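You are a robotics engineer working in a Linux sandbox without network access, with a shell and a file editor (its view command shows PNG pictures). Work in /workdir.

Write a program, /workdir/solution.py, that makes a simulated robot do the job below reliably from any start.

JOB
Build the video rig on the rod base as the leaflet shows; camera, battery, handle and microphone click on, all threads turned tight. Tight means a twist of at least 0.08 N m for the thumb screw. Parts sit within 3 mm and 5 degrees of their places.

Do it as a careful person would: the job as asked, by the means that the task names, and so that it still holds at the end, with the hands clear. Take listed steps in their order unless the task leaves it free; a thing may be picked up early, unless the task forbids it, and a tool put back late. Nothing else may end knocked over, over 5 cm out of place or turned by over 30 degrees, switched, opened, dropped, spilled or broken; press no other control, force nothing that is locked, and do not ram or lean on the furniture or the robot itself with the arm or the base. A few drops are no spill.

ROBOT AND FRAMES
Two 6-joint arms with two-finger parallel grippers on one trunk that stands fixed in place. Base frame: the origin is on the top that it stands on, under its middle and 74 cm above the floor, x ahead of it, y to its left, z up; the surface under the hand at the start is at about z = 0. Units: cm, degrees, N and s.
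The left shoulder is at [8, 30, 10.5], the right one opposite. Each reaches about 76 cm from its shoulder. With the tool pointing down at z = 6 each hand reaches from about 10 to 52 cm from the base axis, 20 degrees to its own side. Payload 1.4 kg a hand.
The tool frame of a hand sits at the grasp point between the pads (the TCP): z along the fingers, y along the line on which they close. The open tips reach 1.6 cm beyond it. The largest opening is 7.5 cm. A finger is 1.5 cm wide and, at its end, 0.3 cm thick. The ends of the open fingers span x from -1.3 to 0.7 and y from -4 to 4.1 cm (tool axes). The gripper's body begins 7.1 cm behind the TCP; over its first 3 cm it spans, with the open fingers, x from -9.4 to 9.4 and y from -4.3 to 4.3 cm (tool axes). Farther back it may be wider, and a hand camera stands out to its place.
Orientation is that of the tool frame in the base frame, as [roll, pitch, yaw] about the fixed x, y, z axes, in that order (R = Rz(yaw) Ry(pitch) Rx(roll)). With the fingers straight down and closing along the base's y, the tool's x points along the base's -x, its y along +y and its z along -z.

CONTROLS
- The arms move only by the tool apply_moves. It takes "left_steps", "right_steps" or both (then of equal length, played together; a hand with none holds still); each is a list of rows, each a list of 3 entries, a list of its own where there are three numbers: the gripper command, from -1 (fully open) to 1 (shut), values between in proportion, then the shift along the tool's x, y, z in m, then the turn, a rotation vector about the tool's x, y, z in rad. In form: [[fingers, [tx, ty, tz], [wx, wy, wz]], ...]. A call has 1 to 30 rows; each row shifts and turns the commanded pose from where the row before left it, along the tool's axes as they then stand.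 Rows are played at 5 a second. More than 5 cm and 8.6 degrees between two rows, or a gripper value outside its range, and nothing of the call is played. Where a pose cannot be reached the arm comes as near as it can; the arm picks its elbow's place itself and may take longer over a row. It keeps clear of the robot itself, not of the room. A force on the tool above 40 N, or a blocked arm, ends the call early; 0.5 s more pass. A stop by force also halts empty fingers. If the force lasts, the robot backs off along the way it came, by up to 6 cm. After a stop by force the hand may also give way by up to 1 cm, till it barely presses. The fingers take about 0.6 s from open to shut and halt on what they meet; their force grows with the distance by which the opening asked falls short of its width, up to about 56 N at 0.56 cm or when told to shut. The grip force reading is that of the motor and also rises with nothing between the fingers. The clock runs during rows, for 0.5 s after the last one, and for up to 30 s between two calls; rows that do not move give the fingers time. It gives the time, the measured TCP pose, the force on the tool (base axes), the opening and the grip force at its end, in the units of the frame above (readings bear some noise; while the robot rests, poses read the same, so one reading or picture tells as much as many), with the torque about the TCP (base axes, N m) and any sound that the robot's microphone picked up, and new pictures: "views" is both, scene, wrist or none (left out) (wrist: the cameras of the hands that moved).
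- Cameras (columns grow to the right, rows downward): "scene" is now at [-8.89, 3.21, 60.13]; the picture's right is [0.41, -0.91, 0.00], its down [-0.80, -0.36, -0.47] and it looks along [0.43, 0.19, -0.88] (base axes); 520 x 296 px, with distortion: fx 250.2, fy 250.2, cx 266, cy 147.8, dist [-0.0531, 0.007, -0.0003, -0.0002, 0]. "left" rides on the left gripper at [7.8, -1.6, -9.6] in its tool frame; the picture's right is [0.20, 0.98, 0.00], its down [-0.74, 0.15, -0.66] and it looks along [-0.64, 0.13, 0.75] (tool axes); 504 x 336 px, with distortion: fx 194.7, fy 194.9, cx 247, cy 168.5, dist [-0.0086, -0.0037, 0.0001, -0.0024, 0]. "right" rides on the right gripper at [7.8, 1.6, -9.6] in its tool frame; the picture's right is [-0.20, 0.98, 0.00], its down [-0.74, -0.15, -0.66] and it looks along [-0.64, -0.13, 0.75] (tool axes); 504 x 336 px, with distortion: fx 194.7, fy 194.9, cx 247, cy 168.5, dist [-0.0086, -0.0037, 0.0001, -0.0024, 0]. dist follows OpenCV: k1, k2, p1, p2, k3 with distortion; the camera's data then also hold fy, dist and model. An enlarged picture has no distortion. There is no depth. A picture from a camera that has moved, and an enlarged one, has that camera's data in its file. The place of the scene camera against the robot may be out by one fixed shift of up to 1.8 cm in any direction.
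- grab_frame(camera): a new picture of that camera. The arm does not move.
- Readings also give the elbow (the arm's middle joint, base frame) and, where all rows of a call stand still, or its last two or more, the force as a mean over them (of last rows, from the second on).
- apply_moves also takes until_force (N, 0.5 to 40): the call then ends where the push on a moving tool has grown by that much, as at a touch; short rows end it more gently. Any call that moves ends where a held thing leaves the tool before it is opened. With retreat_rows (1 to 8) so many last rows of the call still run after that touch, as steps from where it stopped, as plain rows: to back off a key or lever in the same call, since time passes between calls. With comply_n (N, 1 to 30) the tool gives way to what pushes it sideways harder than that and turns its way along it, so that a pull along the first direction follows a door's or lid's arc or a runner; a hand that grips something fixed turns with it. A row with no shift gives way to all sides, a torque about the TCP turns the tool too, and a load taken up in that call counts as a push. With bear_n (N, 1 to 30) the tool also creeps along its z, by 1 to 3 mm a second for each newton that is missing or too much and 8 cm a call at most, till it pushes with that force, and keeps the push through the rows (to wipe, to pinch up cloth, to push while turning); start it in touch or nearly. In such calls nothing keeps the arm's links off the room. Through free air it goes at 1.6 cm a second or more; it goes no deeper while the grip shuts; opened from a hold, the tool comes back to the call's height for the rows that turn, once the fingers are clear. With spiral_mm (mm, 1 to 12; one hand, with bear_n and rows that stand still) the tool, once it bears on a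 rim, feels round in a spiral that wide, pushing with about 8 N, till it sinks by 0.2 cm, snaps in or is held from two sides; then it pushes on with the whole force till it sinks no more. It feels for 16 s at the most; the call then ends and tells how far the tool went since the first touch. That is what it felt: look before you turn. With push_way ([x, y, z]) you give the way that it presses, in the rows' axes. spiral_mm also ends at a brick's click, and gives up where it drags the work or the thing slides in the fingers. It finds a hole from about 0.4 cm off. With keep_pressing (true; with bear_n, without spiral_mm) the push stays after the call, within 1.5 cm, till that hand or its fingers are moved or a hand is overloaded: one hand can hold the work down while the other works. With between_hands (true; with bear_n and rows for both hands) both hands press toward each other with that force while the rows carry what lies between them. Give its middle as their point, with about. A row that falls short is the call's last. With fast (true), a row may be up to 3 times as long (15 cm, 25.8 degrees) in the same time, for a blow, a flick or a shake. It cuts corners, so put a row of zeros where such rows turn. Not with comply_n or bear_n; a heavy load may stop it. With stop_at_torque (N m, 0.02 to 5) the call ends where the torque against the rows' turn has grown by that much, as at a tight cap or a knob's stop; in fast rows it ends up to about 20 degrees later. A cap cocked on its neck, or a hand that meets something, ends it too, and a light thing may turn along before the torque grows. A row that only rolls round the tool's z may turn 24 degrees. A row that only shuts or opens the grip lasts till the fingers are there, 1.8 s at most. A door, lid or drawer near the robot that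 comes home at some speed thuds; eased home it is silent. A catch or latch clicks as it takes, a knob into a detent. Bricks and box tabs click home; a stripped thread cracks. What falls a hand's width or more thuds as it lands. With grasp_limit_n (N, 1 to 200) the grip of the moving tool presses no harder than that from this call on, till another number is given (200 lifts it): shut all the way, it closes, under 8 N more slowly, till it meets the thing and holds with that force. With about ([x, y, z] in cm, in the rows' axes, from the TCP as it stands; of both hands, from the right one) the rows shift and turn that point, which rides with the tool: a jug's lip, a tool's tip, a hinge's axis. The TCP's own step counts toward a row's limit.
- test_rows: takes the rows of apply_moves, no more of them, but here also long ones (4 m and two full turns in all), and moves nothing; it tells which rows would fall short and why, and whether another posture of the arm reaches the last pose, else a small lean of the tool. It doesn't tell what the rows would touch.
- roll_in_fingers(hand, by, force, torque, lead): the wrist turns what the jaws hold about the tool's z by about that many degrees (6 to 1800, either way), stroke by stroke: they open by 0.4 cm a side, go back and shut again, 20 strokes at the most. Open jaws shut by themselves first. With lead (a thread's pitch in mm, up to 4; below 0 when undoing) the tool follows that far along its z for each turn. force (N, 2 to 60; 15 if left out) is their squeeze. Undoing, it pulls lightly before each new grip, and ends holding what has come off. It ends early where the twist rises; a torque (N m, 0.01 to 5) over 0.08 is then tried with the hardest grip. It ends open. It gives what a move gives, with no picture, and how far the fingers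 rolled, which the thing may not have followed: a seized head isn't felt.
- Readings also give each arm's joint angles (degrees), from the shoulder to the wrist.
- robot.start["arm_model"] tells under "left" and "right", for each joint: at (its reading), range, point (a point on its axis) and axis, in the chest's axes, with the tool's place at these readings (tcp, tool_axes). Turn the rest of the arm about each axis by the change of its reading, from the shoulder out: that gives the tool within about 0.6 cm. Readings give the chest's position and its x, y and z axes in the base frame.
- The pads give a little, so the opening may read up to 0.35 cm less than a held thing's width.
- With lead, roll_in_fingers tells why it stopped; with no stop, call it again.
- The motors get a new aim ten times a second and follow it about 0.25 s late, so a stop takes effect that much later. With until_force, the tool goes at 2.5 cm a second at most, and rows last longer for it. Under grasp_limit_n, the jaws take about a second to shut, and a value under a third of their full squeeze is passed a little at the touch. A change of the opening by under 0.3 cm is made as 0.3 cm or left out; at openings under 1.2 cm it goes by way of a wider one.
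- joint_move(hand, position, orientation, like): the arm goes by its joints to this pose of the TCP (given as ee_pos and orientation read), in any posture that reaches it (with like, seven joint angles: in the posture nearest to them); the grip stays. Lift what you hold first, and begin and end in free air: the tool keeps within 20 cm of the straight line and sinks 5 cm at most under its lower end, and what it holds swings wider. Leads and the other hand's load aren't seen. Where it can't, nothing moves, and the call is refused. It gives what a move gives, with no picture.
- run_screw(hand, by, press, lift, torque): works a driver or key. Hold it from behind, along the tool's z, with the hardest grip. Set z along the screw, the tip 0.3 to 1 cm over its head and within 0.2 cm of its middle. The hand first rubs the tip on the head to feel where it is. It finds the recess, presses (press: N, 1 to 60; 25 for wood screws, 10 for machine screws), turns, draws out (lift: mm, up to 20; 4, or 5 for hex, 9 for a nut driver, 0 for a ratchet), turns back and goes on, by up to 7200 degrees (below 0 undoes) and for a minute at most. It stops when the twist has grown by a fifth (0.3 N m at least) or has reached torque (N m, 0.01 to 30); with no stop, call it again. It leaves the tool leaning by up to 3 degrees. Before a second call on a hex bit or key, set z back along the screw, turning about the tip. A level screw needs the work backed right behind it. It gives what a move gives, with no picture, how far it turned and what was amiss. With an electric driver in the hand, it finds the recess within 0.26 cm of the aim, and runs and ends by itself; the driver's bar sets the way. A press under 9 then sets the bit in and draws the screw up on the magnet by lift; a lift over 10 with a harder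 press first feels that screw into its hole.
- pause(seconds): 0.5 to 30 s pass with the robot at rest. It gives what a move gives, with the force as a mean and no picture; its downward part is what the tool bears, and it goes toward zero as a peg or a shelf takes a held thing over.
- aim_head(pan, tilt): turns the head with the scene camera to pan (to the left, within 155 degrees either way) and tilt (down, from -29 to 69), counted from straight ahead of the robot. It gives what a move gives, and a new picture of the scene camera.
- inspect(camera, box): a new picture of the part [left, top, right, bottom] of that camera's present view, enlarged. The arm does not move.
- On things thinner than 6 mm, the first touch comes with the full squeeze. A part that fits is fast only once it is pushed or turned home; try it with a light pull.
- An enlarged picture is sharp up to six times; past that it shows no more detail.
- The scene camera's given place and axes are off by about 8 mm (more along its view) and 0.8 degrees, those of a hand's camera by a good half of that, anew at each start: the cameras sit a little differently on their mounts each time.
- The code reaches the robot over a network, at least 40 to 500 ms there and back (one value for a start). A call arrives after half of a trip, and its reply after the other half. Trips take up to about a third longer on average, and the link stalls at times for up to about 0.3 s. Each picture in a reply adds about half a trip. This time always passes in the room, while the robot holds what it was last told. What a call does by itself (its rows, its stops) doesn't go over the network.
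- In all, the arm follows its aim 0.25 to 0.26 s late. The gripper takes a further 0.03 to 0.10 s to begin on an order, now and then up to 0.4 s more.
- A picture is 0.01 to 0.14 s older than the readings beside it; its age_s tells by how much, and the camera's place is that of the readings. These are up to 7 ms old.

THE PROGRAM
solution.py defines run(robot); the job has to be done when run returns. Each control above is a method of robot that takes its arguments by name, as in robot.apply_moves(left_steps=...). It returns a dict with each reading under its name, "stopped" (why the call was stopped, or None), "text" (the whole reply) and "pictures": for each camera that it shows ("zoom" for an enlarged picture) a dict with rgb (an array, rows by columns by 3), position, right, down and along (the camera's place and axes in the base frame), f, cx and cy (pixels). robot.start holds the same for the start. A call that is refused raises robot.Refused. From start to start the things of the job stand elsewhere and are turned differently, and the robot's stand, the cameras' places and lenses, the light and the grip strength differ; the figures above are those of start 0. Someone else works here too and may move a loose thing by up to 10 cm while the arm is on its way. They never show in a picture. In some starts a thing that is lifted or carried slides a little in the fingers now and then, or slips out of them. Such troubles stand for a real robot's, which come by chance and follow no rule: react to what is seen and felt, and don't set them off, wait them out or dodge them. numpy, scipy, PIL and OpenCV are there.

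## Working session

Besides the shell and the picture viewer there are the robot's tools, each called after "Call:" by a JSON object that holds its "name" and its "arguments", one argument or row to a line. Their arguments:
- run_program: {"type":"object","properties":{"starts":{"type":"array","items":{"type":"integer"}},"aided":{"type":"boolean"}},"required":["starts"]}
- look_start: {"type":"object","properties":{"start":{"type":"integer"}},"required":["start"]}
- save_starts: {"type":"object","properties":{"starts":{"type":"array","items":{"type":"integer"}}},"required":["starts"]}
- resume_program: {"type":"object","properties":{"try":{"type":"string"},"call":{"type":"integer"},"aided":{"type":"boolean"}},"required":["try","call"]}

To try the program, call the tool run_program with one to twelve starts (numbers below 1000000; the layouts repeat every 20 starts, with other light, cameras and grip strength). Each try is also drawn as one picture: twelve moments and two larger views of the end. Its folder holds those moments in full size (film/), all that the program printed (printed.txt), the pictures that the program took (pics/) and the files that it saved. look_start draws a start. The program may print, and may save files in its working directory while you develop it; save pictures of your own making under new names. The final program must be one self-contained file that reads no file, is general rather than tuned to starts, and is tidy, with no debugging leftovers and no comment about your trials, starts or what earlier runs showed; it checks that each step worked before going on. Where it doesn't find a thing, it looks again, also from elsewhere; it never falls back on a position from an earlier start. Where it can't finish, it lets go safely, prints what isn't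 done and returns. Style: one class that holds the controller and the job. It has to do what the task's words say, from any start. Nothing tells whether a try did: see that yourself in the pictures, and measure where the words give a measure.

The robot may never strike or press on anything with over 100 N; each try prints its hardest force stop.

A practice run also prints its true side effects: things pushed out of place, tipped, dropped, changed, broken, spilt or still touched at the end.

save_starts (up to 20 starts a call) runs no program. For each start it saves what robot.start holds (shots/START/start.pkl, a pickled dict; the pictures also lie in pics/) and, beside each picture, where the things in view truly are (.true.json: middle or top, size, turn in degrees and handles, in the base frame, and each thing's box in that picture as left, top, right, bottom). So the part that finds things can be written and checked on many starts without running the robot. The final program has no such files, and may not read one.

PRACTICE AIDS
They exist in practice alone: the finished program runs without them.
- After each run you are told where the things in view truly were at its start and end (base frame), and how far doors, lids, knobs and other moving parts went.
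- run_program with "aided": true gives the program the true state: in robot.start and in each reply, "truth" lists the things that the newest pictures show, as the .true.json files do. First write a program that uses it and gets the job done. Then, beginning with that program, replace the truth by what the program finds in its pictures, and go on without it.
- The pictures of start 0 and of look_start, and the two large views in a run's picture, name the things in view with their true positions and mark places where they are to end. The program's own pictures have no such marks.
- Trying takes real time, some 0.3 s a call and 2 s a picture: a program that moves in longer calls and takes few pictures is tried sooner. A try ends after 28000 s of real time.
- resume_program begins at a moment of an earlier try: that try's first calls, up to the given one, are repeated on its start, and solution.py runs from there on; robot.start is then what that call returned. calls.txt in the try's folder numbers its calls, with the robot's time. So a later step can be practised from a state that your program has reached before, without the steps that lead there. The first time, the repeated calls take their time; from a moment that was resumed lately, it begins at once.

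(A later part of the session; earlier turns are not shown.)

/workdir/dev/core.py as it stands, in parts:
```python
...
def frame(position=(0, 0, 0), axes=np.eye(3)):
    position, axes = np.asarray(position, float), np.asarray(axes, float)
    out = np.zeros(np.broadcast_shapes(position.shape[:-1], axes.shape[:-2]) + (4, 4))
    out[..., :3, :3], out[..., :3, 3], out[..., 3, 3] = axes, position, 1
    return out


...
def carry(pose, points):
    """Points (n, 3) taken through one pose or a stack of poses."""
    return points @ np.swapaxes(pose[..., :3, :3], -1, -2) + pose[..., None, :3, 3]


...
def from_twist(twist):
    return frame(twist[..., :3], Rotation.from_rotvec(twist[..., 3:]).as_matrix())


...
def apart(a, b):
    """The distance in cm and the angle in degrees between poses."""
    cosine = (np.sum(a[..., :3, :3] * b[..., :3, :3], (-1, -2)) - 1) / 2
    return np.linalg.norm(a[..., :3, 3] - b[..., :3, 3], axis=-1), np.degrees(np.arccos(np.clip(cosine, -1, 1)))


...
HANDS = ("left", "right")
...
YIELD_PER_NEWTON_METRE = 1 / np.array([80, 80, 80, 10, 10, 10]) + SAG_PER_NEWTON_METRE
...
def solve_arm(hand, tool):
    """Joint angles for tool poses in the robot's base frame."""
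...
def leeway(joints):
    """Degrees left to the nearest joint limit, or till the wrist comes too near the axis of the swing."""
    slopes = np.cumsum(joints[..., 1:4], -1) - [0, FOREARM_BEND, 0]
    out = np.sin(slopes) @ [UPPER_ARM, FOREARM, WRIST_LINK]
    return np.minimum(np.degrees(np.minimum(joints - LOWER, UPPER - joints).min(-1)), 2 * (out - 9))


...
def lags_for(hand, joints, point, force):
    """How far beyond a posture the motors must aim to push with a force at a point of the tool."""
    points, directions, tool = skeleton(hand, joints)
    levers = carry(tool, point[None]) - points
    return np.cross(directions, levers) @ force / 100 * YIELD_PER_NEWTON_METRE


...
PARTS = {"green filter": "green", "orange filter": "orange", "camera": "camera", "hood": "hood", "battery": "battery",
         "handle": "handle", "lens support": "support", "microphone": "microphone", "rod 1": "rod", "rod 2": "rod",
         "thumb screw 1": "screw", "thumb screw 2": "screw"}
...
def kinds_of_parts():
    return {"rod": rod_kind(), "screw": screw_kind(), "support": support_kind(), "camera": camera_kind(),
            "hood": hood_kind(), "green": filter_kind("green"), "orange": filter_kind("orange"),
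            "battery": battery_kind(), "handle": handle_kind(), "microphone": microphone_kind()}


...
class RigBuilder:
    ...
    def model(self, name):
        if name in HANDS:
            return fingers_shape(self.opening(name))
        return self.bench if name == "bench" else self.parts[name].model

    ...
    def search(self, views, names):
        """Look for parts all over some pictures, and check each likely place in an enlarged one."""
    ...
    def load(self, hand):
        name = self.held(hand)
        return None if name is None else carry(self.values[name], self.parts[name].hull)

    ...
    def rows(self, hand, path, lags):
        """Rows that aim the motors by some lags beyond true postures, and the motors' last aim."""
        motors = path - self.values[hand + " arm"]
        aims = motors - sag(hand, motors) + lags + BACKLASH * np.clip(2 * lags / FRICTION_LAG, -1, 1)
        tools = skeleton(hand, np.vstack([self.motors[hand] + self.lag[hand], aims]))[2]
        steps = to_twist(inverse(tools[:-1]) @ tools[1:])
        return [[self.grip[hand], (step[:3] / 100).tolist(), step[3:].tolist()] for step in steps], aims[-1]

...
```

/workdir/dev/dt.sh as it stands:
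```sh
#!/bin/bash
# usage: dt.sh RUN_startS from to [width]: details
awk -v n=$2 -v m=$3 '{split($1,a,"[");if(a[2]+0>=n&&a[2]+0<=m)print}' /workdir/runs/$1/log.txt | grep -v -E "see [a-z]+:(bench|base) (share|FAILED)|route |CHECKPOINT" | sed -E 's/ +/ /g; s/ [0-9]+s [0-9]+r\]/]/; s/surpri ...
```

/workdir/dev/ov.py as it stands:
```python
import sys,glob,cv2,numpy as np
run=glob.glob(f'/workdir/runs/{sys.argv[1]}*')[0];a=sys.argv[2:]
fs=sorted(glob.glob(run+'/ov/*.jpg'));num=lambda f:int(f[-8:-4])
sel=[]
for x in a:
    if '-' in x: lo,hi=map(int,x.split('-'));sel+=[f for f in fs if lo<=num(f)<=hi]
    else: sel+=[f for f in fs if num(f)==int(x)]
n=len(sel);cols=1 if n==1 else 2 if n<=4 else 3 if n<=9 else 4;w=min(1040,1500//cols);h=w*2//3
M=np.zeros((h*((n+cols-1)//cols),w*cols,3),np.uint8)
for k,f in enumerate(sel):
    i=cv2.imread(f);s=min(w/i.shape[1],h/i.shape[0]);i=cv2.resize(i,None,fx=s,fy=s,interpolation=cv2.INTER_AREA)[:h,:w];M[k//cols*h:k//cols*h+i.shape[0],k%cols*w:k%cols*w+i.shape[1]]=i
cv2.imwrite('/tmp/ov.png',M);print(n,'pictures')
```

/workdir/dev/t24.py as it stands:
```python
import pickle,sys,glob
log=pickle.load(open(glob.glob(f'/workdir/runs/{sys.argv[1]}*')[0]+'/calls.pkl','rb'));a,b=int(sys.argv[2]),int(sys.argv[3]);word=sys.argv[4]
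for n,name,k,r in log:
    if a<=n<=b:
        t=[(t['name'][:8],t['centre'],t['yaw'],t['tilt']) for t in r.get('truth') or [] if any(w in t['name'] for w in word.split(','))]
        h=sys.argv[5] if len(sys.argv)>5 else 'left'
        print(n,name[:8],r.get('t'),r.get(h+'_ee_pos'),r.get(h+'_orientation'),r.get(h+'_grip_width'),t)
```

```bash
cd /workdir; python3 dev/t24.py 045_start3 660 710 green,hood left | grep -v "\[\]" | cut -c1-230 | head -20; python3 dev/ov.py 045_start3 661 662 665 666 674 675 686 687 692
```

```text
660 grab_fra None None None None [('matte bo', [30.0, 8.9, 6.8], -91.0, 1), ('green fi', [29.8, 6.4, 17.7], -90.0, 2)]
661 inspect None None None None [('matte bo', [30.0, 8.9, 6.8], -91.0, 1), ('green fi', [29.8, 6.4, 17.7], -90.0, 2)]
662 inspect None None None None [('matte bo', [30.0, 8.9, 6.8], -91.0, 1), ('green fi', [29.8, 6.4, 17.7], -90.0, 2)]
663 apply_mo 1924.4 [29.59, 6.01, 21.86] [-175.3, 30.0, -177.6] 0.52 [('matte bo', [30.0, 8.9, 6.8], -91.0, 1), ('green fi', [30.0, 6.6, 17.1], -91.0, 1)]
664 grab_fra None None None None [('matte bo', [30.0, 8.9, 6.8], -91.0, 1), ('green fi', [30.0, 6.6, 17.1], -91.0, 1)]
665 inspect None None None None [('matte bo', [30.0, 8.9, 6.8], -91.0, 1), ('green fi', [30.0, 6.6, 17.1], -91.0, 1)]
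666 inspect None None None None [('matte bo', [30.0, 8.9, 6.8], -91.0, 1), ('green fi', [30.0, 6.6, 17.1], -91.0, 1)]
667 apply_mo 1930.3 [28.89, 6.55, 21.63] [-174.3, 37.4, 174.5] 0.52 [('matte bo', [30.1, 8.9, 6.8], -91.0, 1), ('green fi', [29.9, 7.1, 16.8], -100.0, 8)]
668 apply_mo 1933.2 [29.11, 6.72, 21.59] [-174.6, 37.4, 174.3] 0.52 [('matte bo', [30.1, 8.9, 6.8], -91.0, 1), ('green fi', [30.1, 7.2, 16.8], -100.0, 8)]
669 apply_mo 1936.1 [29.03, 6.67, 21.61] [-174.5, 37.9, 174.3] 0.52 [('matte bo', [30.1, 8.9, 6.8], -91.0, 1), ('green fi', [30.1, 7.2, 16.8], -100.0, 9)]
670 apply_mo 1938.9 [29.17, 6.67, 21.59] [-174.8, 37.6, 174.4] 0.52 [('matte bo', [30.1, 8.9, 6.8], -91.0, 1), ('green fi', [30.1, 7.1, 16.8], -100.0, 9)]
671 apply_mo 1942.8 [28.97, 6.75, 21.56] [-173.5, 38.7, 174.7] 0.52 [('matte bo', [30.1, 8.9, 6.8], -91.0, 1), ('green fi', [30.1, 7.2, 16.8], -101.0, 10)]
672 apply_mo 1944.2 [29.01, 6.71, 21.67] [-173.5, 38.8, 174.6] 0.52 [('matte bo', [30.1, 8.9, 6.8], -90.0, 1), ('green fi', [30.1, 7.1, 16.8], -101.0, 10)]
673 grab_fra None None None None [('matte bo', [30.1, 8.9, 6.8], -90.0, 1), ('green fi', [30.1, 7.1, 16.8], -101.0, 10)]
674 inspect None None None None [('matte bo', [30.1, 8.9, 6.8], -90.0, 1), ('green fi', [30.1, 7.1, 16.8], -101.0, 10)]
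675 inspect None None None None [('matte bo', [30.1, 8.9, 6.8], -90.0, 1), ('green fi', [30.1, 7.1, 16.8], -101.0, 10)]
676 apply_mo 1952.8 [27.89, 8.34, 23.82] [-164.0, 23.9, -179.5] 0.52 [('matte bo', [30.1, 8.9, 6.8], -90.0, 1), ('green fi', [27.7, 8.1, 19.1], -97.0, 13)]
677 apply_mo 1955.8 [27.65, 8.17, 24.25] [-163.2, 24.4, -179.7] 0.52 [('matte bo', [30.1, 8.9, 6.8], -90.0, 1), ('green fi', [27.5, 7.9, 19.4], -98.0, 13)]
678 apply_mo 1958.6 [27.76, 8.23, 24.29] [-163.3, 24.5, -179.5] 0.52 [('matte bo', [30.1, 8.9, 6.8], -90.0, 1), ('green fi', [27.6, 8.0, 19.5], -98.0, 13)]
679 apply_mo 1962.3 [27.78, 8.19, 23.33] [-163.1, 24.8, -179.3] 0.52 [('matte bo', [30.1, 8.9, 6.8], -90.0, 1), ('green fi', [27.7, 7.9, 18.5], -98.0, 13)]
9 pictures
```

View /tmp/ov.png

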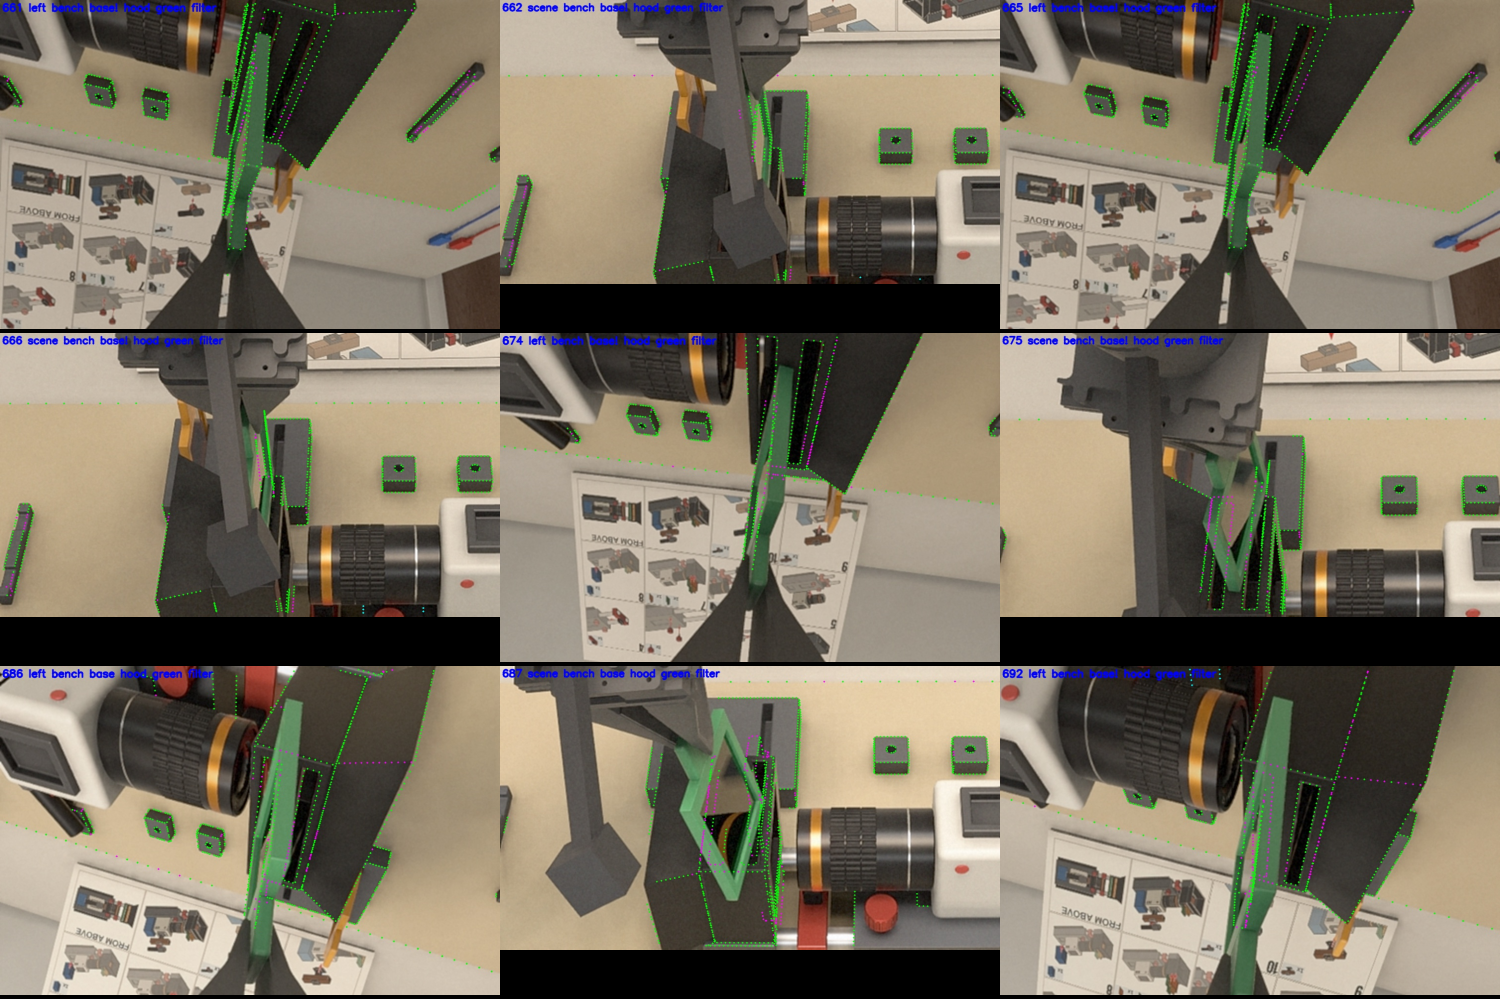

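```bash
cd /workdir; dev/dt.sh 045_start2 672 692 260 | grep -v "see " | head -30; dev/dt.sh 045_start2 742 802 200 | grep -v "see " | head -60;  python3 dev/t24.py 045_start2 680 686 camera right | cut -c1-200
```

```text
[672] play left 1 {} lag [0.29 0.85 1.03 2.22 -2.78 0.29] F [1.7, 0.3, -0.7] w 5.98 []
[673] PLAN camera 0.6s 60>r52:0.3
[673] PUT camera right camera [-0.04 0.8 4.76 -0. 0. 0.]
[680] settle in 1 [0.06 0.11 0.12] 0.18
[685] play right 10 {} lag [-0.08 -0.27 -0.62 0.02 -0.01 0.05] F [0.3, 1.6, -0.2] w 5.59 ['stopped in row 10 (right hand): the arm was blocked; the commanded pose is now the measured one']
[685] TROUBLE the right arm was stopped: stopped in row 10 (right hand): the arm was blocked; the commanded pose is now the measured one ['fit', 'fit', 'fetch', 'bring', 'put', 'put', 'enter', 'line_up', 'settle', 'settle', 'shake', 'play', 'play']
[686] play right 1 {'grasp_limit_n': 200} lag [0. 0. 0. 0. 0. 0.] F [-0.3, 1.0, 0.1] w 5.58 []
[691] PLAN camera 0.4s 51>r51:0.3
[691] PLAN camera 0.4s 51>r51:0.3
[691] PUT camera right camera [-0.07 0.78 4.81 -0. 0. 0.]
[742] PLAN camera 0.3s 51>r52:0.3
[742] PLAN camera 0.3s 51>r52:0.3
[742] PUT camera right camera [-0.09 0.76 4.83 -0. 0. 0.]
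[748] settle in 2 [-0.56 -0.23 -0.7] 0.96
[754] settle in 3 [0.04 -0.03 0.05] 0.07
[755] advance to -0.05 got 0.20 lag [0.02 0.19 0.28 -0.31 -0.15 -0.1] F [1.1, 1.3, 0.1] side [0.08 -0.01 -0.] [0.07 -0.11 -0.19]
[756] advance to -0.30 got 0.23 lag [-0.05 0.67 0.03 0.03 -0.2 -0.24] F [-1.4, -2.2, -0.3] side [-0.02 0.04 -0.01] [0.49 -0.36 -0.18]
[758] play right 1 {'grasp_limit_n': 3} lag [-0.03 0.09 0.23 -0.36 -0.08 -0.06] F [1.8, 1.1, -0.3] w 5.6 []
[759] play right 1 {} lag [-0.07 0.8 0.56 3.71 0.78 -0.1] F [0.3, -0.2, -1.8] w 6.7 []
[763] LEFT camera [-0.09 0.82 5. -0. -0. -0.01] off [0.18 0.68] [([30.0, 11.7, 8.2], -91.0, 1)]
[768] play left 1 {'grasp_limit_n': 200} lag [-0.29 -0.26 0.27 0.12 0.18 -0.11] F [0.0, 0.9, -0.5] w 0.0 []
[774] settle in 3 [0.01 -0. -0.11] 0.11
[776] push 9.0 [0.4, 0.6, 10.2] [0.08 1.81 13.07] [-0.11 2.2 1.41 -0.66 -1.16 0.21]
[777] push 14.0 [-0.6, -0.1, 13.8] [0.04 1.78 13.04] [-0.04 3.28 2.41 -1.24 -1.96 0.31]
[778] play left 6 {} lag [-0.09 4.31 3.31 -1.62 -3. 0.45] F [-0.2, -0.6, 19.6] w 0.0 ['heard: snap']
[778] push 19.0 [-0.2, -0.6, 19.6] [0.09 1.75 12.95] [-0.09 4.31 3.31 -1.62 -3. 0.45]
[779] play left 8 {} lag [-0.2 -0.05 -0.15 0.11 -0.28 -0.01] F [1.2, -1.4, 0.2] w 0.0 ['heard: pop']
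[779] push 0.0 [1.2, -1.4, 0.2] [-0.01 1.72 13.1] [-0.2 -0.05 -0.15 0.11 -0.28 -0.01]
[780] play left 8 {} lag [0.11 0.43 -0.62 0.51 -0.13 0.07] F [0.1, -0.2, 0.2] w 0.0 ['heard: snap']
[783] DONE camera camera error 0.24 [([30.0, 11.7, 8.1], -91.0, 0)]
[787] PLAN hood 0.2s 21>l22:0.4
[787] PLAN hood 0.1s 21>l22:0.4
[787] PICK hood left w 6.34 grasp [-0.04 3.17 9.99] [0.38 0. -0.92]
[788] play left 1 {} lag [0.1 0.04 0.29 -0.24 -0.43 0.16] F [-0.7, 0.6, 0.9] w 7.48 []
[795] settle in 2 [0. -0.03 -0.04] 0.06
[796] play left 1 {'grasp_limit_n': 200} lag [-0.08 0.01 -0.01 -0.06 -0.03 -0.13] F [-0.2, -0.2, -0.1] w 6.35 []
[797] PLAN hood 0.4s 20>l22:0.2
[797] PUT hood left hood [-0.1 13.67 1.66 -0. 0. 0.]
[798] play left 14 {} lag [-25.87 -1.62 8.68 2.84 1.4 -0.63] F [2.0, 1.0, 1.6] w 0.0 ['stopped in row 6 (left hand): the held thing left the tool; the commanded pose is now the measured one']
[798] TROUBLE the left arm was stopped: stopped in row 6 (left hand): the held thing left the tool; the commanded pose is now the measured one ['fit', 'fit', 'fetch', 'bring', 'put', 'put', 'present',
[801] FORGET hood
[802] play left 1 {} lag [-0.12 -0. -0.01 0.02 -0.06 -0.02] F [-0.7, 0.0, -0.4] w 1.0 []
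680 apply_mo 1710.5 [29.32, 10.7, 12.15] [179.8, 56.3, -90.8] 5.58 [('box came', [30.1, 11.8, 9.5], -90.0, 0)]
681 grab_fra None None None None [('box came', [30.1, 11.8, 9.5], -90.0, 0)]
682 inspect None None None None [('box came', [30.1, 11.8, 9.5], -90.0, 0)]
683 inspect None None None None [('box came', [30.1, 11.8, 9.5], -90.0, 0)]
684 apply_mo 1715.8 [29.34, 10.58, 11.6] [179.6, 56.2, -91.0] 5.58 [('box came', [30.1, 11.7, 8.9], -90.0, 0)]
685 apply_mo 1718.9 [29.0, 10.41, 11.05] [178.9, 55.6, -91.4] 5.59 [('box came', [29.8, 11.6, 8.5], -90.0, 1)]
686 apply_mo 1719.7 [29.0, 10.41, 11.05] [178.9, 55.6, -91.4] 5.58 [('box came', [29.8, 11.6, 8.5], -90.0, 1)]
```

```bash
cd /workdir/dev; cat > t28.py <<'E'
import pickle,sys,glob,collections
from core import *
np.set_printoptions(suppress=True,linewidth=200,precision=1)
def rd(r,h): return frame(r[h+'_ee_pos'],Rotation.from_euler('xyz',r[h+'_orientation'],degrees=True).as_matrix())
heard=collections.Counter();rows=[]
for f in sorted(glob.glob('/workdir/runs/045*/calls.pkl')):
    log=pickle.load(open(f,'rb'));cmd={}
    st=pickle.load(open(glob.glob(f'/workdir/shots/{f.split("start")[1].split("/")[0]}/start.pkl')[0],'rb'))
    cmd={h:rd(st,h) for h in HANDS}
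    for n,name,k,r in log:
        if r.get('heard'): heard[str(r['heard'])]+=1; 
        if r.get('heard') and 'snap'!=r['heard']: print(f[14:24],n,r['heard'])
        if name=='apply_moves':
            h='left' if 'left_steps' in k else 'right'
            for g,t,w in k[h+'_steps']: cmd[h]=cmd[h]@from_twist(np.r_[np.array(t)*100,w])
            d,a=apart(cmd[h],rd(r,h));q=solve_arm(h,cmd[h]);dq=np.degrees(q-solve_arm(h,rd(r,h)))
            if r['stopped'] and 'blocked' in r['stopped'] or (d>2.6 and not r['stopped']): rows.append((f[18:24],n,len(k[h+'_steps']),round(d,1),round(a,1),dq,round(float(leeway(q)),1),r[h+'_contact_force'],(r['stopped'] or '')[:70]))
            if r['stopped']: cmd[h]=rd(r,h)
        elif name=='roll_in_fingers': cmd[k['hand']]=rd(r,k['hand'])
print(heard)
bl=[i for i,r in enumerate(rows) if r[-1]]
for i in bl: print(*rows[i-1]);print(*rows[i])
print(len(rows))
for r in sorted([r for r in rows if not r[-1]],key=lambda r:-r[3])[:8]: print(*r)
E
python3 t28.py
```

```text
045_start2 779 pop
Counter({'snap': 9, 'pop': 1})
start2 684 10 4.2 7.9 [-0.2 -1.8 -1.5 -4.5 -1.7  0.1] 50.5 [-0.8, 1.1, -0.4] 
start2 685 10 4.9 8.8 [-0.3 -2.1 -2.1 -4.5 -1.8  0.1] 50.5 [0.3, 1.6, -0.2] stopped in row 10 (right hand): the arm was blocked; the commanded pos
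start2 701 10 3.7 7.1 [ 0.1 -1.5 -1.5 -3.8 -1.3 -0.2] 50.7 [-3.4, -2.4, -1.5] 
start2 702 10 4.4 8.4 [-0.1 -1.9 -1.6 -4.7 -1.8 -0.2] 50.8 [0.0, -0.3, -0.1] stopped in row 10 (right hand): the arm was blocked; the commanded pos
start2 718 10 3.7 6.8 [ 0.1 -1.7 -1.5 -3.5 -1.2 -0.1] 50.3 [0.6, -0.6, 0.1] 
start2 719 10 4.4 8.1 [ 0.1 -1.8 -1.8 -4.3 -1.5 -0. ] 50.7 [-0.4, -0.4, -0.2] stopped in row 10 (right hand): the arm was blocked; the commanded pos
start2 735 10 3.7 6.9 [ 0.  -1.7 -1.4 -3.6 -1.5  0. ] 50.2 [-1.1, -0.3, -0.2] 
start2 736 10 4.3 8.0 [-0.1 -2.  -1.8 -3.9 -1.9 -0.2] 50.2 [-0.8, 0.1, -0.9] stopped in row 10 (right hand): the arm was blocked; the commanded pos
start5 1090 6 11.3 25.4 [-0.5  6.3  5.1 13.8  3.9 -0.2] 13.4 [-0.7, -2.0, 17.8] 
start5 1091 6 15.4 36.0 [-0.5  8.9  6.  20.8  6.4 -0.5] 9.4 [-0.3, 0.7, 1.0] stopped in row 6 (right hand): the arm was blocked (hand on something 
start5 1103 6 6.0 12.1 [0.3 3.5 2.5 4.9 0.6 1.7] 39.2 [0.2, -1.4, 9.9] 
start5 1104 6 11.0 23.1 [ 0.7  5.7  3.4 13.6  2.3  0.4] 40.1 [-0.2, -1.3, 0.8] stopped in row 6 (right hand): the arm was blocked (hand on something 
start5 1159 6 14.0 33.4 [-0.1  8.6  6.4 17.6  9.2 -1.1] 2.9 [-0.3, 1.9, 27.9] 
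start5 1160 6 18.1 44.1 [-0.  11.3  7.6 24.1 12.6 -1.6] -0.3 [0.4, 0.1, 2.0] stopped in row 6 (right hand): the arm was blocked (hand on something 
start5 1172 6 8.8 18.3 [0.9 5.8 3.3 7.6 2.2 2. ] 33.6 [-1.2, -1.7, 14.0] 
start5 1173 6 13.5 29.2 [ 1.1  7.9  4.5 16.1  4.   0.7] 34.8 [-1.0, -0.8, 1.8] stopped in row 6 (right hand): the arm was blocked (hand on something 
138
start3 1371 6 15.0 40.3 [ 0.6 12.7  3.6 22.8 -8.8 -0.6] 2.2 [-1.6, 0.1, 29.8] 
start3 1390 6 15.0 40.6 [ 0.5 12.9  3.2 23.2 -8.6 -0.6] 2.3 [-1.0, -1.0, 32.5] 
start5 1159 6 14.0 33.4 [-0.1  8.6  6.4 17.6  9.2 -1.1] 2.9 [-0.3, 1.9, 27.9] 
start3 1348 6 13.1 35.3 [-0.5  6.8  7.9 17.1 15.   0.2] 2.8 [0.5, 3.5, 32.4] 
start3 1370 6 13.0 34.2 [ 0.5 11.3  2.4 19.5 -7.5 -0.6] 5.6 [0.5, -0.2, 28.1] 
start3 1389 6 12.9 34.4 [ 0.4 11.5  1.9 20.  -7.4 -0.7] 5.7 [0.9, -1.3, 27.0] 
start5 1158 6 11.7 26.9 [-0.1  6.8  5.4 14.1  7.5 -1. ] 6.5 [0.2, 1.5, 22.9] 
start5 1090 6 11.3 25.4 [-0.5  6.3  5.1 13.8  3.9 -0.2] 13.4 [-0.7, -2.0, 17.8] 
```

```bash
cd /workdir/dev; cat > t29.py <<'E'
import pickle,sys,glob,collections,os
from core import *
np.set_printoptions(suppress=True,linewidth=200,precision=2)
def rd(r,h): return frame(r[h+'_ee_pos'],Rotation.from_euler('xyz',r[h+'_orientation'],degrees=True).as_matrix())
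data=collections.defaultdict(list)
for f in sorted(glob.glob('/workdir/runs/045*/calls.pkl')):
    log=pickle.load(open(f,'rb'));d0=os.path.dirname(f)
    st=pickle.load(open(f'/workdir/shots/{f.split("start")[1].split("/")[0]}/start.pkl','rb'))
    cmd={h:rd(st,h) for h in HANDS};txt=open(d0+'/log.txt').read()
    for n,name,k,r in log:
        if name=='apply_moves':
            h='left' if 'left_steps' in k else 'right'
            for g,t,w in k[h+'_steps']: cmd[h]=cmd[h]@from_twist(np.r_[np.array(t)*100,w])
            if r['stopped']: cmd[h]=rd(r,h);continue
            import re
            if re.search(rf'\[{n} [^\]]*\]\s+settle',txt) and os.path.exists(f'{d0}/ck/{n-1}.pkl'):
                c=pickle.load(open(f'{d0}/ck/{n-1}.pkl','rb'))
                held=[p for p in c['parts'] if c['parents'][p]==h]
                q=solve_arm(h,rd(r,h));dq=solve_arm(h,cmd[h])-q
                data[PARTS[held[0]] if held else None].append((h,q,dq,c['values'][held[0]] if held else np.eye(4),f[18:24],n))
        elif name=='roll_in_fingers': cmd[k['hand']]=rd(r,k['hand'])
K=1/np.array([80,80,80,10,10,10])/YIELD_PER_NEWTON_METRE
kinds=kinds_of_parts()
for kind,rows in data.items():
    A=[];b=[]
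    mid=kinds[kind].model.middle if kind else np.zeros(3)
    for h,q,dq,T,*_ in rows:
        base=lags_for(h,q,carry(T,mid[None])[0],Z)*K
        A.append(np.c_[base,np.array([lags_for(h,q,carry(T,(mid+e)[None])[0],Z)*K-base for e in np.eye(3)]).T]);b.append(dq)
    A=np.vstack(A);b=np.concatenate(b)
    w=np.linalg.lstsq(A[:,:1],b,rcond=None)[0];x=np.linalg.lstsq(A,b,rcond=None)[0]
    print(kind,len(rows),'W',w,'res',np.degrees((b-A[:,:1]@w).reshape(-1,6).std(0)),'| W',round(x[0],2),'com',mid+x[1:]/x[0],'mid',mid,'res',np.degrees((b-A@x).reshape(-1,6).std(0)))
    if kind in(None,'camera'):
        for (h,q,dq,T,s,n) in rows[:: max(1,len(rows)//14)]: print('   ',s,n,h,np.degrees(dq))
E
python3 t29.py
```

```text
None 121 W [0.04] res [0.64 1.06 2.12 2.25 0.66 0.83] | W -0.58 com [  5.     3.39 -32.35] mid [0. 0. 0.] res [0.64 1.05 2.12 2.25 0.68 0.84]
    start0 74 left [-0.01 -0.04  0.21 -0.22 -0.31  0.03]
    start1 138 left [-0.26  0.23  0.04 -0.28 -0.17 -0.12]
    start1 441 left [-0.27 -0.29 -0.24 -0.41  0.27 -0.04]
    start2 61 left [ 0.07 -0.07  0.51 -0.54 -0.05 -0.08]
    start2 490 left [-0.08 -0.02 -0.3  -0.72  0.83 -0.16]
    start3 65 left [-0.02 -0.09 -0.06  0.02  0.11 -0.03]
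    start3 325 right [ 0.21 -0.19  0.37 -0.2   0.14 -0.06]
    start3 725 left [-0.78  2.51 -3.37  1.04 -0.14 -1.8 ]
    start3 1341 right [-0.37 -0.3   0.03  0.27 -0.1  -0.11]
    start5 411 left [ 0.55 -0.15 -0.32  0.56  0.91  0.35]
    start5 741 right [-0.28 -0.19 -0.02  0.06 -0.15  0.08]
    start5 993 right [-0.44  0.05 -0.19 -0.09 -0.58 -0.33]
    start6 68 left [ 0.15  0.15  0.01 -0.1  -0.17  0.08]
    start6 290 left [-0.33  0.11  1.57 -1.74  1.52  0.46]
    start7 254 left [ 0.13 -0.38  0.18  0.14 -0.13  0.19]
    start8 229 right [-0.54  0.43 -0.61  0.37  0.27 -0.52]
rod 53 W [0.25] res [0.24 0.25 0.35 0.41 0.25 0.36] | W 0.46 com [ 5.94 -3.66 13.26] mid [0. 0. 0.] res [0.24 0.25 0.36 0.37 0.25 0.35]
support 16 W [-1.51] res [0.27 0.56 2.91 3.54 0.64 0.24] | W -0.56 com [ -15.62   24.81 -755.71] mid [0.   0.   1.99] res [0.27 0.5  3.   2.95 1.07 0.32]
hood 63 W [-0.08] res [0.68 1.42 2.07 2.02 0.68 0.78] | W -0.09 com [ -133.35     8.88 -1194.58] mid [0.   3.17 5.23] res [0.68 1.42 2.09 1.96 0.72 0.86]
screw 54 W [0.03] res [0.28 0.27 0.45 0.43 0.16 0.37] | W 0.12 com [16.83 -4.93  1.92] mid [ 0.   -0.    0.05] res [0.28 0.27 0.45 0.41 0.17 0.37]
camera 12 W [4.86] res [0.21 1.   1.23 0.64 0.36 0.45] | W 5.82 com [-1.01  1.42 29.92] mid [-0.    3.85  3.25] res [0.21 1.02 1.19 0.38 0.17 0.38]
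    start1 616 left [-0.2  -1.24 -0.88 -0.06 -0.03  0.27]
    start1 622 left [-0.16 -1.42 -0.94  0.19  0.04  0.23]
    start2 680 right [-0.31 -1.7  -1.6  -4.38 -1.75  0.05]
    start2 697 right [ 0.29 -1.35 -1.3  -3.71 -1.32 -0.17]
    start2 714 right [ 0.01 -1.53 -1.08 -3.66 -1.51 -0.06]
    start2 731 right [ 0.02 -1.45 -1.   -3.78 -1.56  0.07]
    start2 748 right [ 0.1  -1.34 -1.6  -3.45 -1.46 -0.07]
    start2 754 right [ 0.18 -1.78 -1.61 -3.93 -1.16 -0.02]
    start3 510 left [-0.32  1.17 -4.65 -3.45  1.32 -1.18]
    start3 516 left [-0.09  0.98 -4.34 -3.85  1.61 -1.19]
    start5 751 right [-0.25 -2.3  -1.58 -4.72 -1.52  0.04]
    start5 756 right [-0.43 -2.25 -1.59 -4.96 -1.87  0.1 ]
green 5 W [0.29] res [0.28 1.53 1.62 0.33 0.31 0.81] | W 0.51 com [ -31.52   36.   -670.91] mid [0.   0.   4.69] res [0.28 1.54 1.62 0.4  0.3  0.55]
orange 9 W [0.49] res [0.13 1.1  1.51 0.87 0.24 0.64] | W 2.11 com [-8.66 -0.58 55.99] mid [0.   0.   4.69] res [0.13 1.16 1.52 0.65 0.24 0.55]
battery 4 W [3.31] res [0.22 0.39 0.13 0.27 0.46 0.29] | W 3.71 com [-0.49 -1.82 -9.13] mid [0. 0. 3.] res [0.22 0.39 0.14 0.25 0.44 0.24]
handle 4 W [0.81] res [0.43 1.55 2.05 0.46 0.31 0.32] | W 1.63 com [ 10.09   0.45 211.49] mid [0.   0.   2.36] res [0.43 1.47 2.11 0.14 0.04 0.1 ]
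microphone 6 W [1.42] res [0.09 0.72 0.63 1.24 0.4  0.51] | W 1.28 com [ 0.09 -3.77 70.45] mid [-0.   -0.64  1.61] res [0.09 0.71 0.65 1.22 0.41 0.37]
```

```bash
cd /workdir; for r in runs/045_start* runs/044* runs/043*; do grep -h -A1 -E "grasp_limit_n': 3}|LEFT" $r/log.txt | grep -E "play .* \{\}|LEFT" | sed -E 's/ +/ /g; s/\[[0-9]+ [0-9]+s [0-9]+r\]//; s/ F \[.*//; s/(LEFT [a-z]+).*/\1/' | grep -B1 -E "LEFT (batt|hood|came|hand|mic|lens)" | grep -v "^--" | paste - - ; done | sort -k14 | cut -c1-100 | awk '{print $NF, $0}' | sort | cut -c1-110
```

```text
battery  LEFT orange	 LEFT battery
battery  play right 1 {} lag [ 0.05 0.03 0.56 1.87 0.42 -0.07]	 LEFT battery
battery  play right 1 {} lag [-0.05 0.11 0.37 -0.08 1.31 -0.01]	 LEFT battery
camera  play left 1 {} lag [ 0.1 1.3 0.76 2.03 -0.49 0.01]	 LEFT camera
camera  play left 1 {} lag [-0.06 0.11 0.01 0.01 -0.06 -0.02]	 LEFT camera
camera  play right 1 {} lag [-0.07 0.8 0.56 3.71 0.78 -0.1 ]	 LEFT camera
camera  play right 1 {} lag [-0.07 1.11 2.04 3.18 1.38 -0.26]	 LEFT camera
handle  LEFT handle	
handle  play left 1 {} lag [-0.02 0.02 0.42 -0.09 0. -0.01]	 LEFT handle
handle  play right 1 {} lag [-0.03 -0.15 0.47 -0.18 0.1 0.03]	 LEFT handle
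hood  LEFT hood	 LEFT hood
hood  LEFT hood	 LEFT hood
hood  play left 1 {} lag [ 0.01 0. -0.39 0.61 0.29 0.31]	 LEFT hood
hood  play left 1 {} lag [ 0.12 -0.04 0.31 0.01 0.03 0.27]	 LEFT hood
hood  play left 1 {} lag [ 0.17 -0. 0.04 -0.08 0.21 0.08]	 LEFT hood
hood  play left 1 {} lag [-0.06 0. 0.12 -0.02 -0.09 0.04]	 LEFT hood
hood  play left 1 {} lag [-0.21 0.43 -0.04 0.22 -0. 0. ]	 LEFT hood
hood  play left 1 {} lag [-0.27 -0.26 -0.18 0.21 -0.2 -0.14]	 LEFT hood
hood  play left 1 {} lag [-0.28 -0.26 -0.23 0.21 -0.3 -0.1 ]	 LEFT hood
hood  play right 1 {} lag [0.11 0.21 0.09 0.16 0.14 0.17]	 LEFT hood
lens  play left 1 {} lag [ 0.02 0.08 -0.06 -0.03 -0.16 0.07]	 LEFT lens
lens  play left 1 {} lag [ 0.03 -0.12 0.37 -0.24 -0. 0.05]	 LEFT lens
lens  play left 1 {} lag [ 0.06 -0.01 0.01 0.01 0.01 0.14]	 LEFT lens
lens  play left 1 {} lag [ 0.11 -0.06 0.23 -0.2 0.2 0.14]	 LEFT lens
lens  play left 1 {} lag [-0.01 -0.03 0.07 -0.08 -0.02 -0.16]	 LEFT lens
lens  play left 1 {} lag [-0.02 0.01 0.06 -0.01 0. 0.01]	 LEFT lens
lens  play left 1 {} lag [-0.04 0.01 0.04 0.06 -0. -0.05]	 LEFT lens
lens  play left 1 {} lag [-0.05 0.02 -0.07 0.08 -0.08 -0.02]	 LEFT lens
lens  play left 1 {} lag [-0.06 0.01 -0.01 -0.26 -0.01 0.01]	 LEFT lens
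lens  play left 1 {} lag [-0.1 0.04 -0.02 0.04 0.02 0.08]	 LEFT lens
lens  play left 1 {} lag [-0.19 -0.03 0.01 0. -0.04 -0.24]	 LEFT lens
lens  play left 1 {} lag [-0.27 0.05 0.03 -0.01 -0.02 -0.2 ]	 LEFT lens
microphone  play left 1 {} lag [ 0.03 0.31 -0.32 0.48 0.32 -0.29]	 LEFT microphone
microphone  play right 1 {} lag [ 0.02 0.14 0.13 -0.27 0.12 -0. ]	 LEFT microphone
microphone  play right 1 {} lag [ 0.03 0.03 0.06 -0.03 0.08 0.09]	 LEFT microphone
```

```bash
cd /workdir; dev/dt.sh 045_start2 171 262 150 | grep -v "see .*:\(left\|right\) " | head -48; dev/dt.sh 045_start3 282 296 170; dev/dt.sh 045_start5 370 384 170
```

```text
[171] PLAN scr 2 2.3s 100>rS37 l0:1.2
[171] PUT scr 2 right None [13. 6.5 2.47 0. 0. 0.]
[176] see right:scr 2 share 1.03 n 67 sur 0.5 moved 0.13cm 0.5deg colour 0.85
[177] see scene:scr 2 FAILED n 2
[178] settle in 1 [-0.12 -0.33 -0.52] 0.63
[180] see right:scr 2 share 1.04 n 68 sur 0.1 moved 0.02cm 0.1deg colour 0.86
[181] see scene:scr 2 FAILED n 2
[183] settle in 2 [-0.04 -0.04 0.02] 0.06
[184] advance to 0.35 got 1.03 lag [0.19 0.91 -0.43 0.28 0.53 -0.28] F [-5.2, -4.7, -0.4] side [0.09 -0.09 -0.01] [0.87 0.01 -0.26]
[187] see right:scr 2 share 1.02 n 69 sur 0.0 moved 0.01cm 0.2deg colour 0.86
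[188] see scene:scr 2 FAILED n 1
[191] settle in 2 [0.06 -0. 0.01] 0.06
[192] advance to 0.35 got 0.95 lag [0.06 0.89 -0.44 0.04 0.29 -0.11] F [-0.6, -0.2, 1.8] side [-0.05 -0.07 -0.] [0.54 -0.06 -0.05]
[195] see right:scr 2 share 1.01 n 71 sur 0.0 moved 0.01cm 0.2deg colour 0.86
[196] see scene:scr 2 FAILED n 2
[198] settle in 1 [-0.03 -0.02 -0.15] 0.16
[199] advance to 0.35 got 1.01 lag [-0.01 0.7 -0.04 0.01 0.38 -0.05] F [0.2, -2.1, 0.6] side [-0.08 0.12 -0.01] [0.71 -0.17 0.17]
[202] see right:scr 2 share 1.03 n 70 sur 0.1 moved 0.01cm 0.5deg colour 0.85
[203] see scene:scr 2 FAILED n 1
[207] settle in 3 [0.08 -0.18 -0.17] 0.26
[208] advance to 0.35 got 1.03 lag [0.1 0.34 0.76 -0.7 0.18 -0.12] F [-1.7, -2.2, 0.2] side [0.13 0.09 -0.] [0.38 -0.08 -0.19]
[211] see right:scr 2 share 1.01 n 70 sur 0.2 moved 0.01cm 0.6deg colour 0.85
[212] see scene:scr 2 FAILED n 1
[214] settle in 1 [-0.04 -0.02 -0.05] 0.06
[215] advance to 0.35 got 1.05 lag [0.13 0.8 -0.14 0.08 0.35 -0.16] F [0.6, 0.6, 1.9] side [-0. -0.12 -0.01] [0.74 -0.15 -0.18]
[218] see right:scr 2 share 1.03 n 70 sur 0.0 moved 0.01cm 0.2deg colour 0.85
[219] see scene:scr 2 FAILED n 1
[223] settle in 3 [0.13 0.04 0.13] 0.19
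[224] advance to 0.35 got 1.12 lag [-0.06 0.29 1.01 -0.74 0.2 -0.07] F [1.4, 1.3, 1.8] side [0.06 0.15 -0.] [0.51 -0.2 0.17]
[227] see right:scr 2 share 1.04 n 69 sur 0.0 moved 0.01cm 0.2deg colour 0.85
[228] see scene:scr 2 FAILED n 1
[230] settle in 1 [-0.05 -0. 0.03] 0.06
[231] advance to 0.35 got 1.11 lag [-0.18 0.66 0.39 -0.64 0.26 -0.03] F [0.0, -0.3, -0.1] side [-0.45 0.29 -0.] [0.43 -0.07 0.43]
[234] see right:scr 2 share 1.01 n 68 sur 0.1 moved 0.01cm 0.5deg colour 0.85
[235] see scene:scr 2 FAILED n 1
[239] settle in 3 [0.04 -0.19 -0.19] 0.28
[240] advance to 0.35 got 1.05 lag [0.05 1.06 -0.56 0.21 0.13 -0.35] F [-0.6, -0.8, 1.0] side [-0.05 -0.19 -0.01] [0.58 -0.16 -0.28]
[243] see right:scr 2 share 1.02 n 67 sur 0.0 moved 0.01cm 0.3deg colour 0.85
[244] see scene:scr 2 FAILED n 1
[248] settle in 3 [0.21 0. 0.06] 0.21
[249] advance to 0.35 got 1.09 lag [-0.06 0.62 0.21 0.14 0.3 -0.23] F [3.4, 3.0, 2.4] side [0.05 0.34 -0.01] [0.85 -0.31 0.12]
[252] see right:scr 2 share 1.03 n 67 sur 0.0 moved 0.01cm 0.2deg colour 0.86
[253] see scene:scr 2 FAILED n 0
[254] TROUBLE the scr 2 did not go in ['fit', 'fit', 'fetch', 'bring', 'put', 'put', 'enter']
[255] play right 1 {'grasp_limit_n': 200} lag [-0.28 0.39 -0.27 0.23 0.3 -0.15] F [0.2, 1.2, 0.7] w 1.76 []
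[257] see right:scr 2 share 1.04 n 68 sur 0.0 moved 0.02cm 0.1deg colour 0.86
[258] see scene:scr 2 FAILED n 1
[260] PLAN scr 2 3.4s 39>rS38 l0:1.3
[282] PLAN scr 1 0.7s 8>lH r0:7.2
[282] PLAN scr 1 0.7s 8>lH r0:7.2
[282] PICK scr 1 left w 0.46 grasp [-1.09 0. -1.26] [0.99 -0. 0.13]
[283] play left 1 {} lag [0.25 -0.29 0.58 -0.76 -0.19 0.17] F [0.8, -1.1, -1.3] w 1.52 []
[286] see left:scr 1 share 0.90 n 115 sur 0.5 moved 0.06cm 0.6deg colour 0.71
[288] see left:scr 1 share 0.91 n 94 sur 0.6 moved 0.01cm 0.5deg colour 0.71
[292] settle in 3 [0.04 -0.04 0.08] 0.10
[293] play left 1 {'grasp_limit_n': 200} lag [0.1 0.19 -0.04 -0.59 -0.67 -0.02] F [-1.3, 0.3, -0.4] w 0.0 []
[294] play left 1 {} lag [0.03 0.06 0.14 -0.63 -0.67 -0.04] F [-1.4, 0.3, 0.2] w 1.6 []
[294] TROUBLE the fingers did not close on the scr 1 ['fit', 'fit', 'fetch', 'bring', 'pick', 'pick', 'seize']
[295] play left 1 {} lag [0.04 0.08 0.1 -0.17 -0.67 -0.02] F [0.3, -0.2, 0.1] w 2.6 []
[370] PLAN scr 1 0.8s 16>rH l0:5.1
[370] PLAN scr 2 11.7s 0>lT0 rH l0:5.6
[370] PLAN scr 1 0.7s 16>rH l0:5.1
[370] PICK scr 1 right w 0.46 grasp [-1.2 0.32 -0.96] [0.96 -0.26 -0.13]
[371] play right 1 {} lag [-0.28 -0.23 0.22 -0.21 0.2 -0.15] F [0.6, 0.0, -0.4] w 1.54 []
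[374] see right:scr 1 share 1.01 n 95 sur 0.6 moved 0.10cm 0.1deg colour 0.87
[376] see right:scr 1 share 0.99 n 95 sur 0.5 moved 0.06cm 0.4deg colour 0.87
[380] settle in 3 [-0.11 -0.01 -0.18] 0.21
[381] play right 1 {'grasp_limit_n': 200} lag [-0. -0.06 0.02 -0.01 -0. -0.] F [-1.4, -0.4, 0.3] w 0.84 []
[382] play right 1 {} lag [-0.02 -0.02 -0.05 0.06 -0.04 -0.01] F [-0.4, -0.6, -0.1] w 1.54 []
[382] TROUBLE the fingers did not close on the scr 1 ['fit', 'fit', 'fetch', 'bring', 'pick', 'pick', 'seize']
[383] play right 1 {} lag [-0.02 -0.02 -0.04 0.05 -0.04 -0.01] F [-1.0, -0.3, -0.7] w 2.54 []
```

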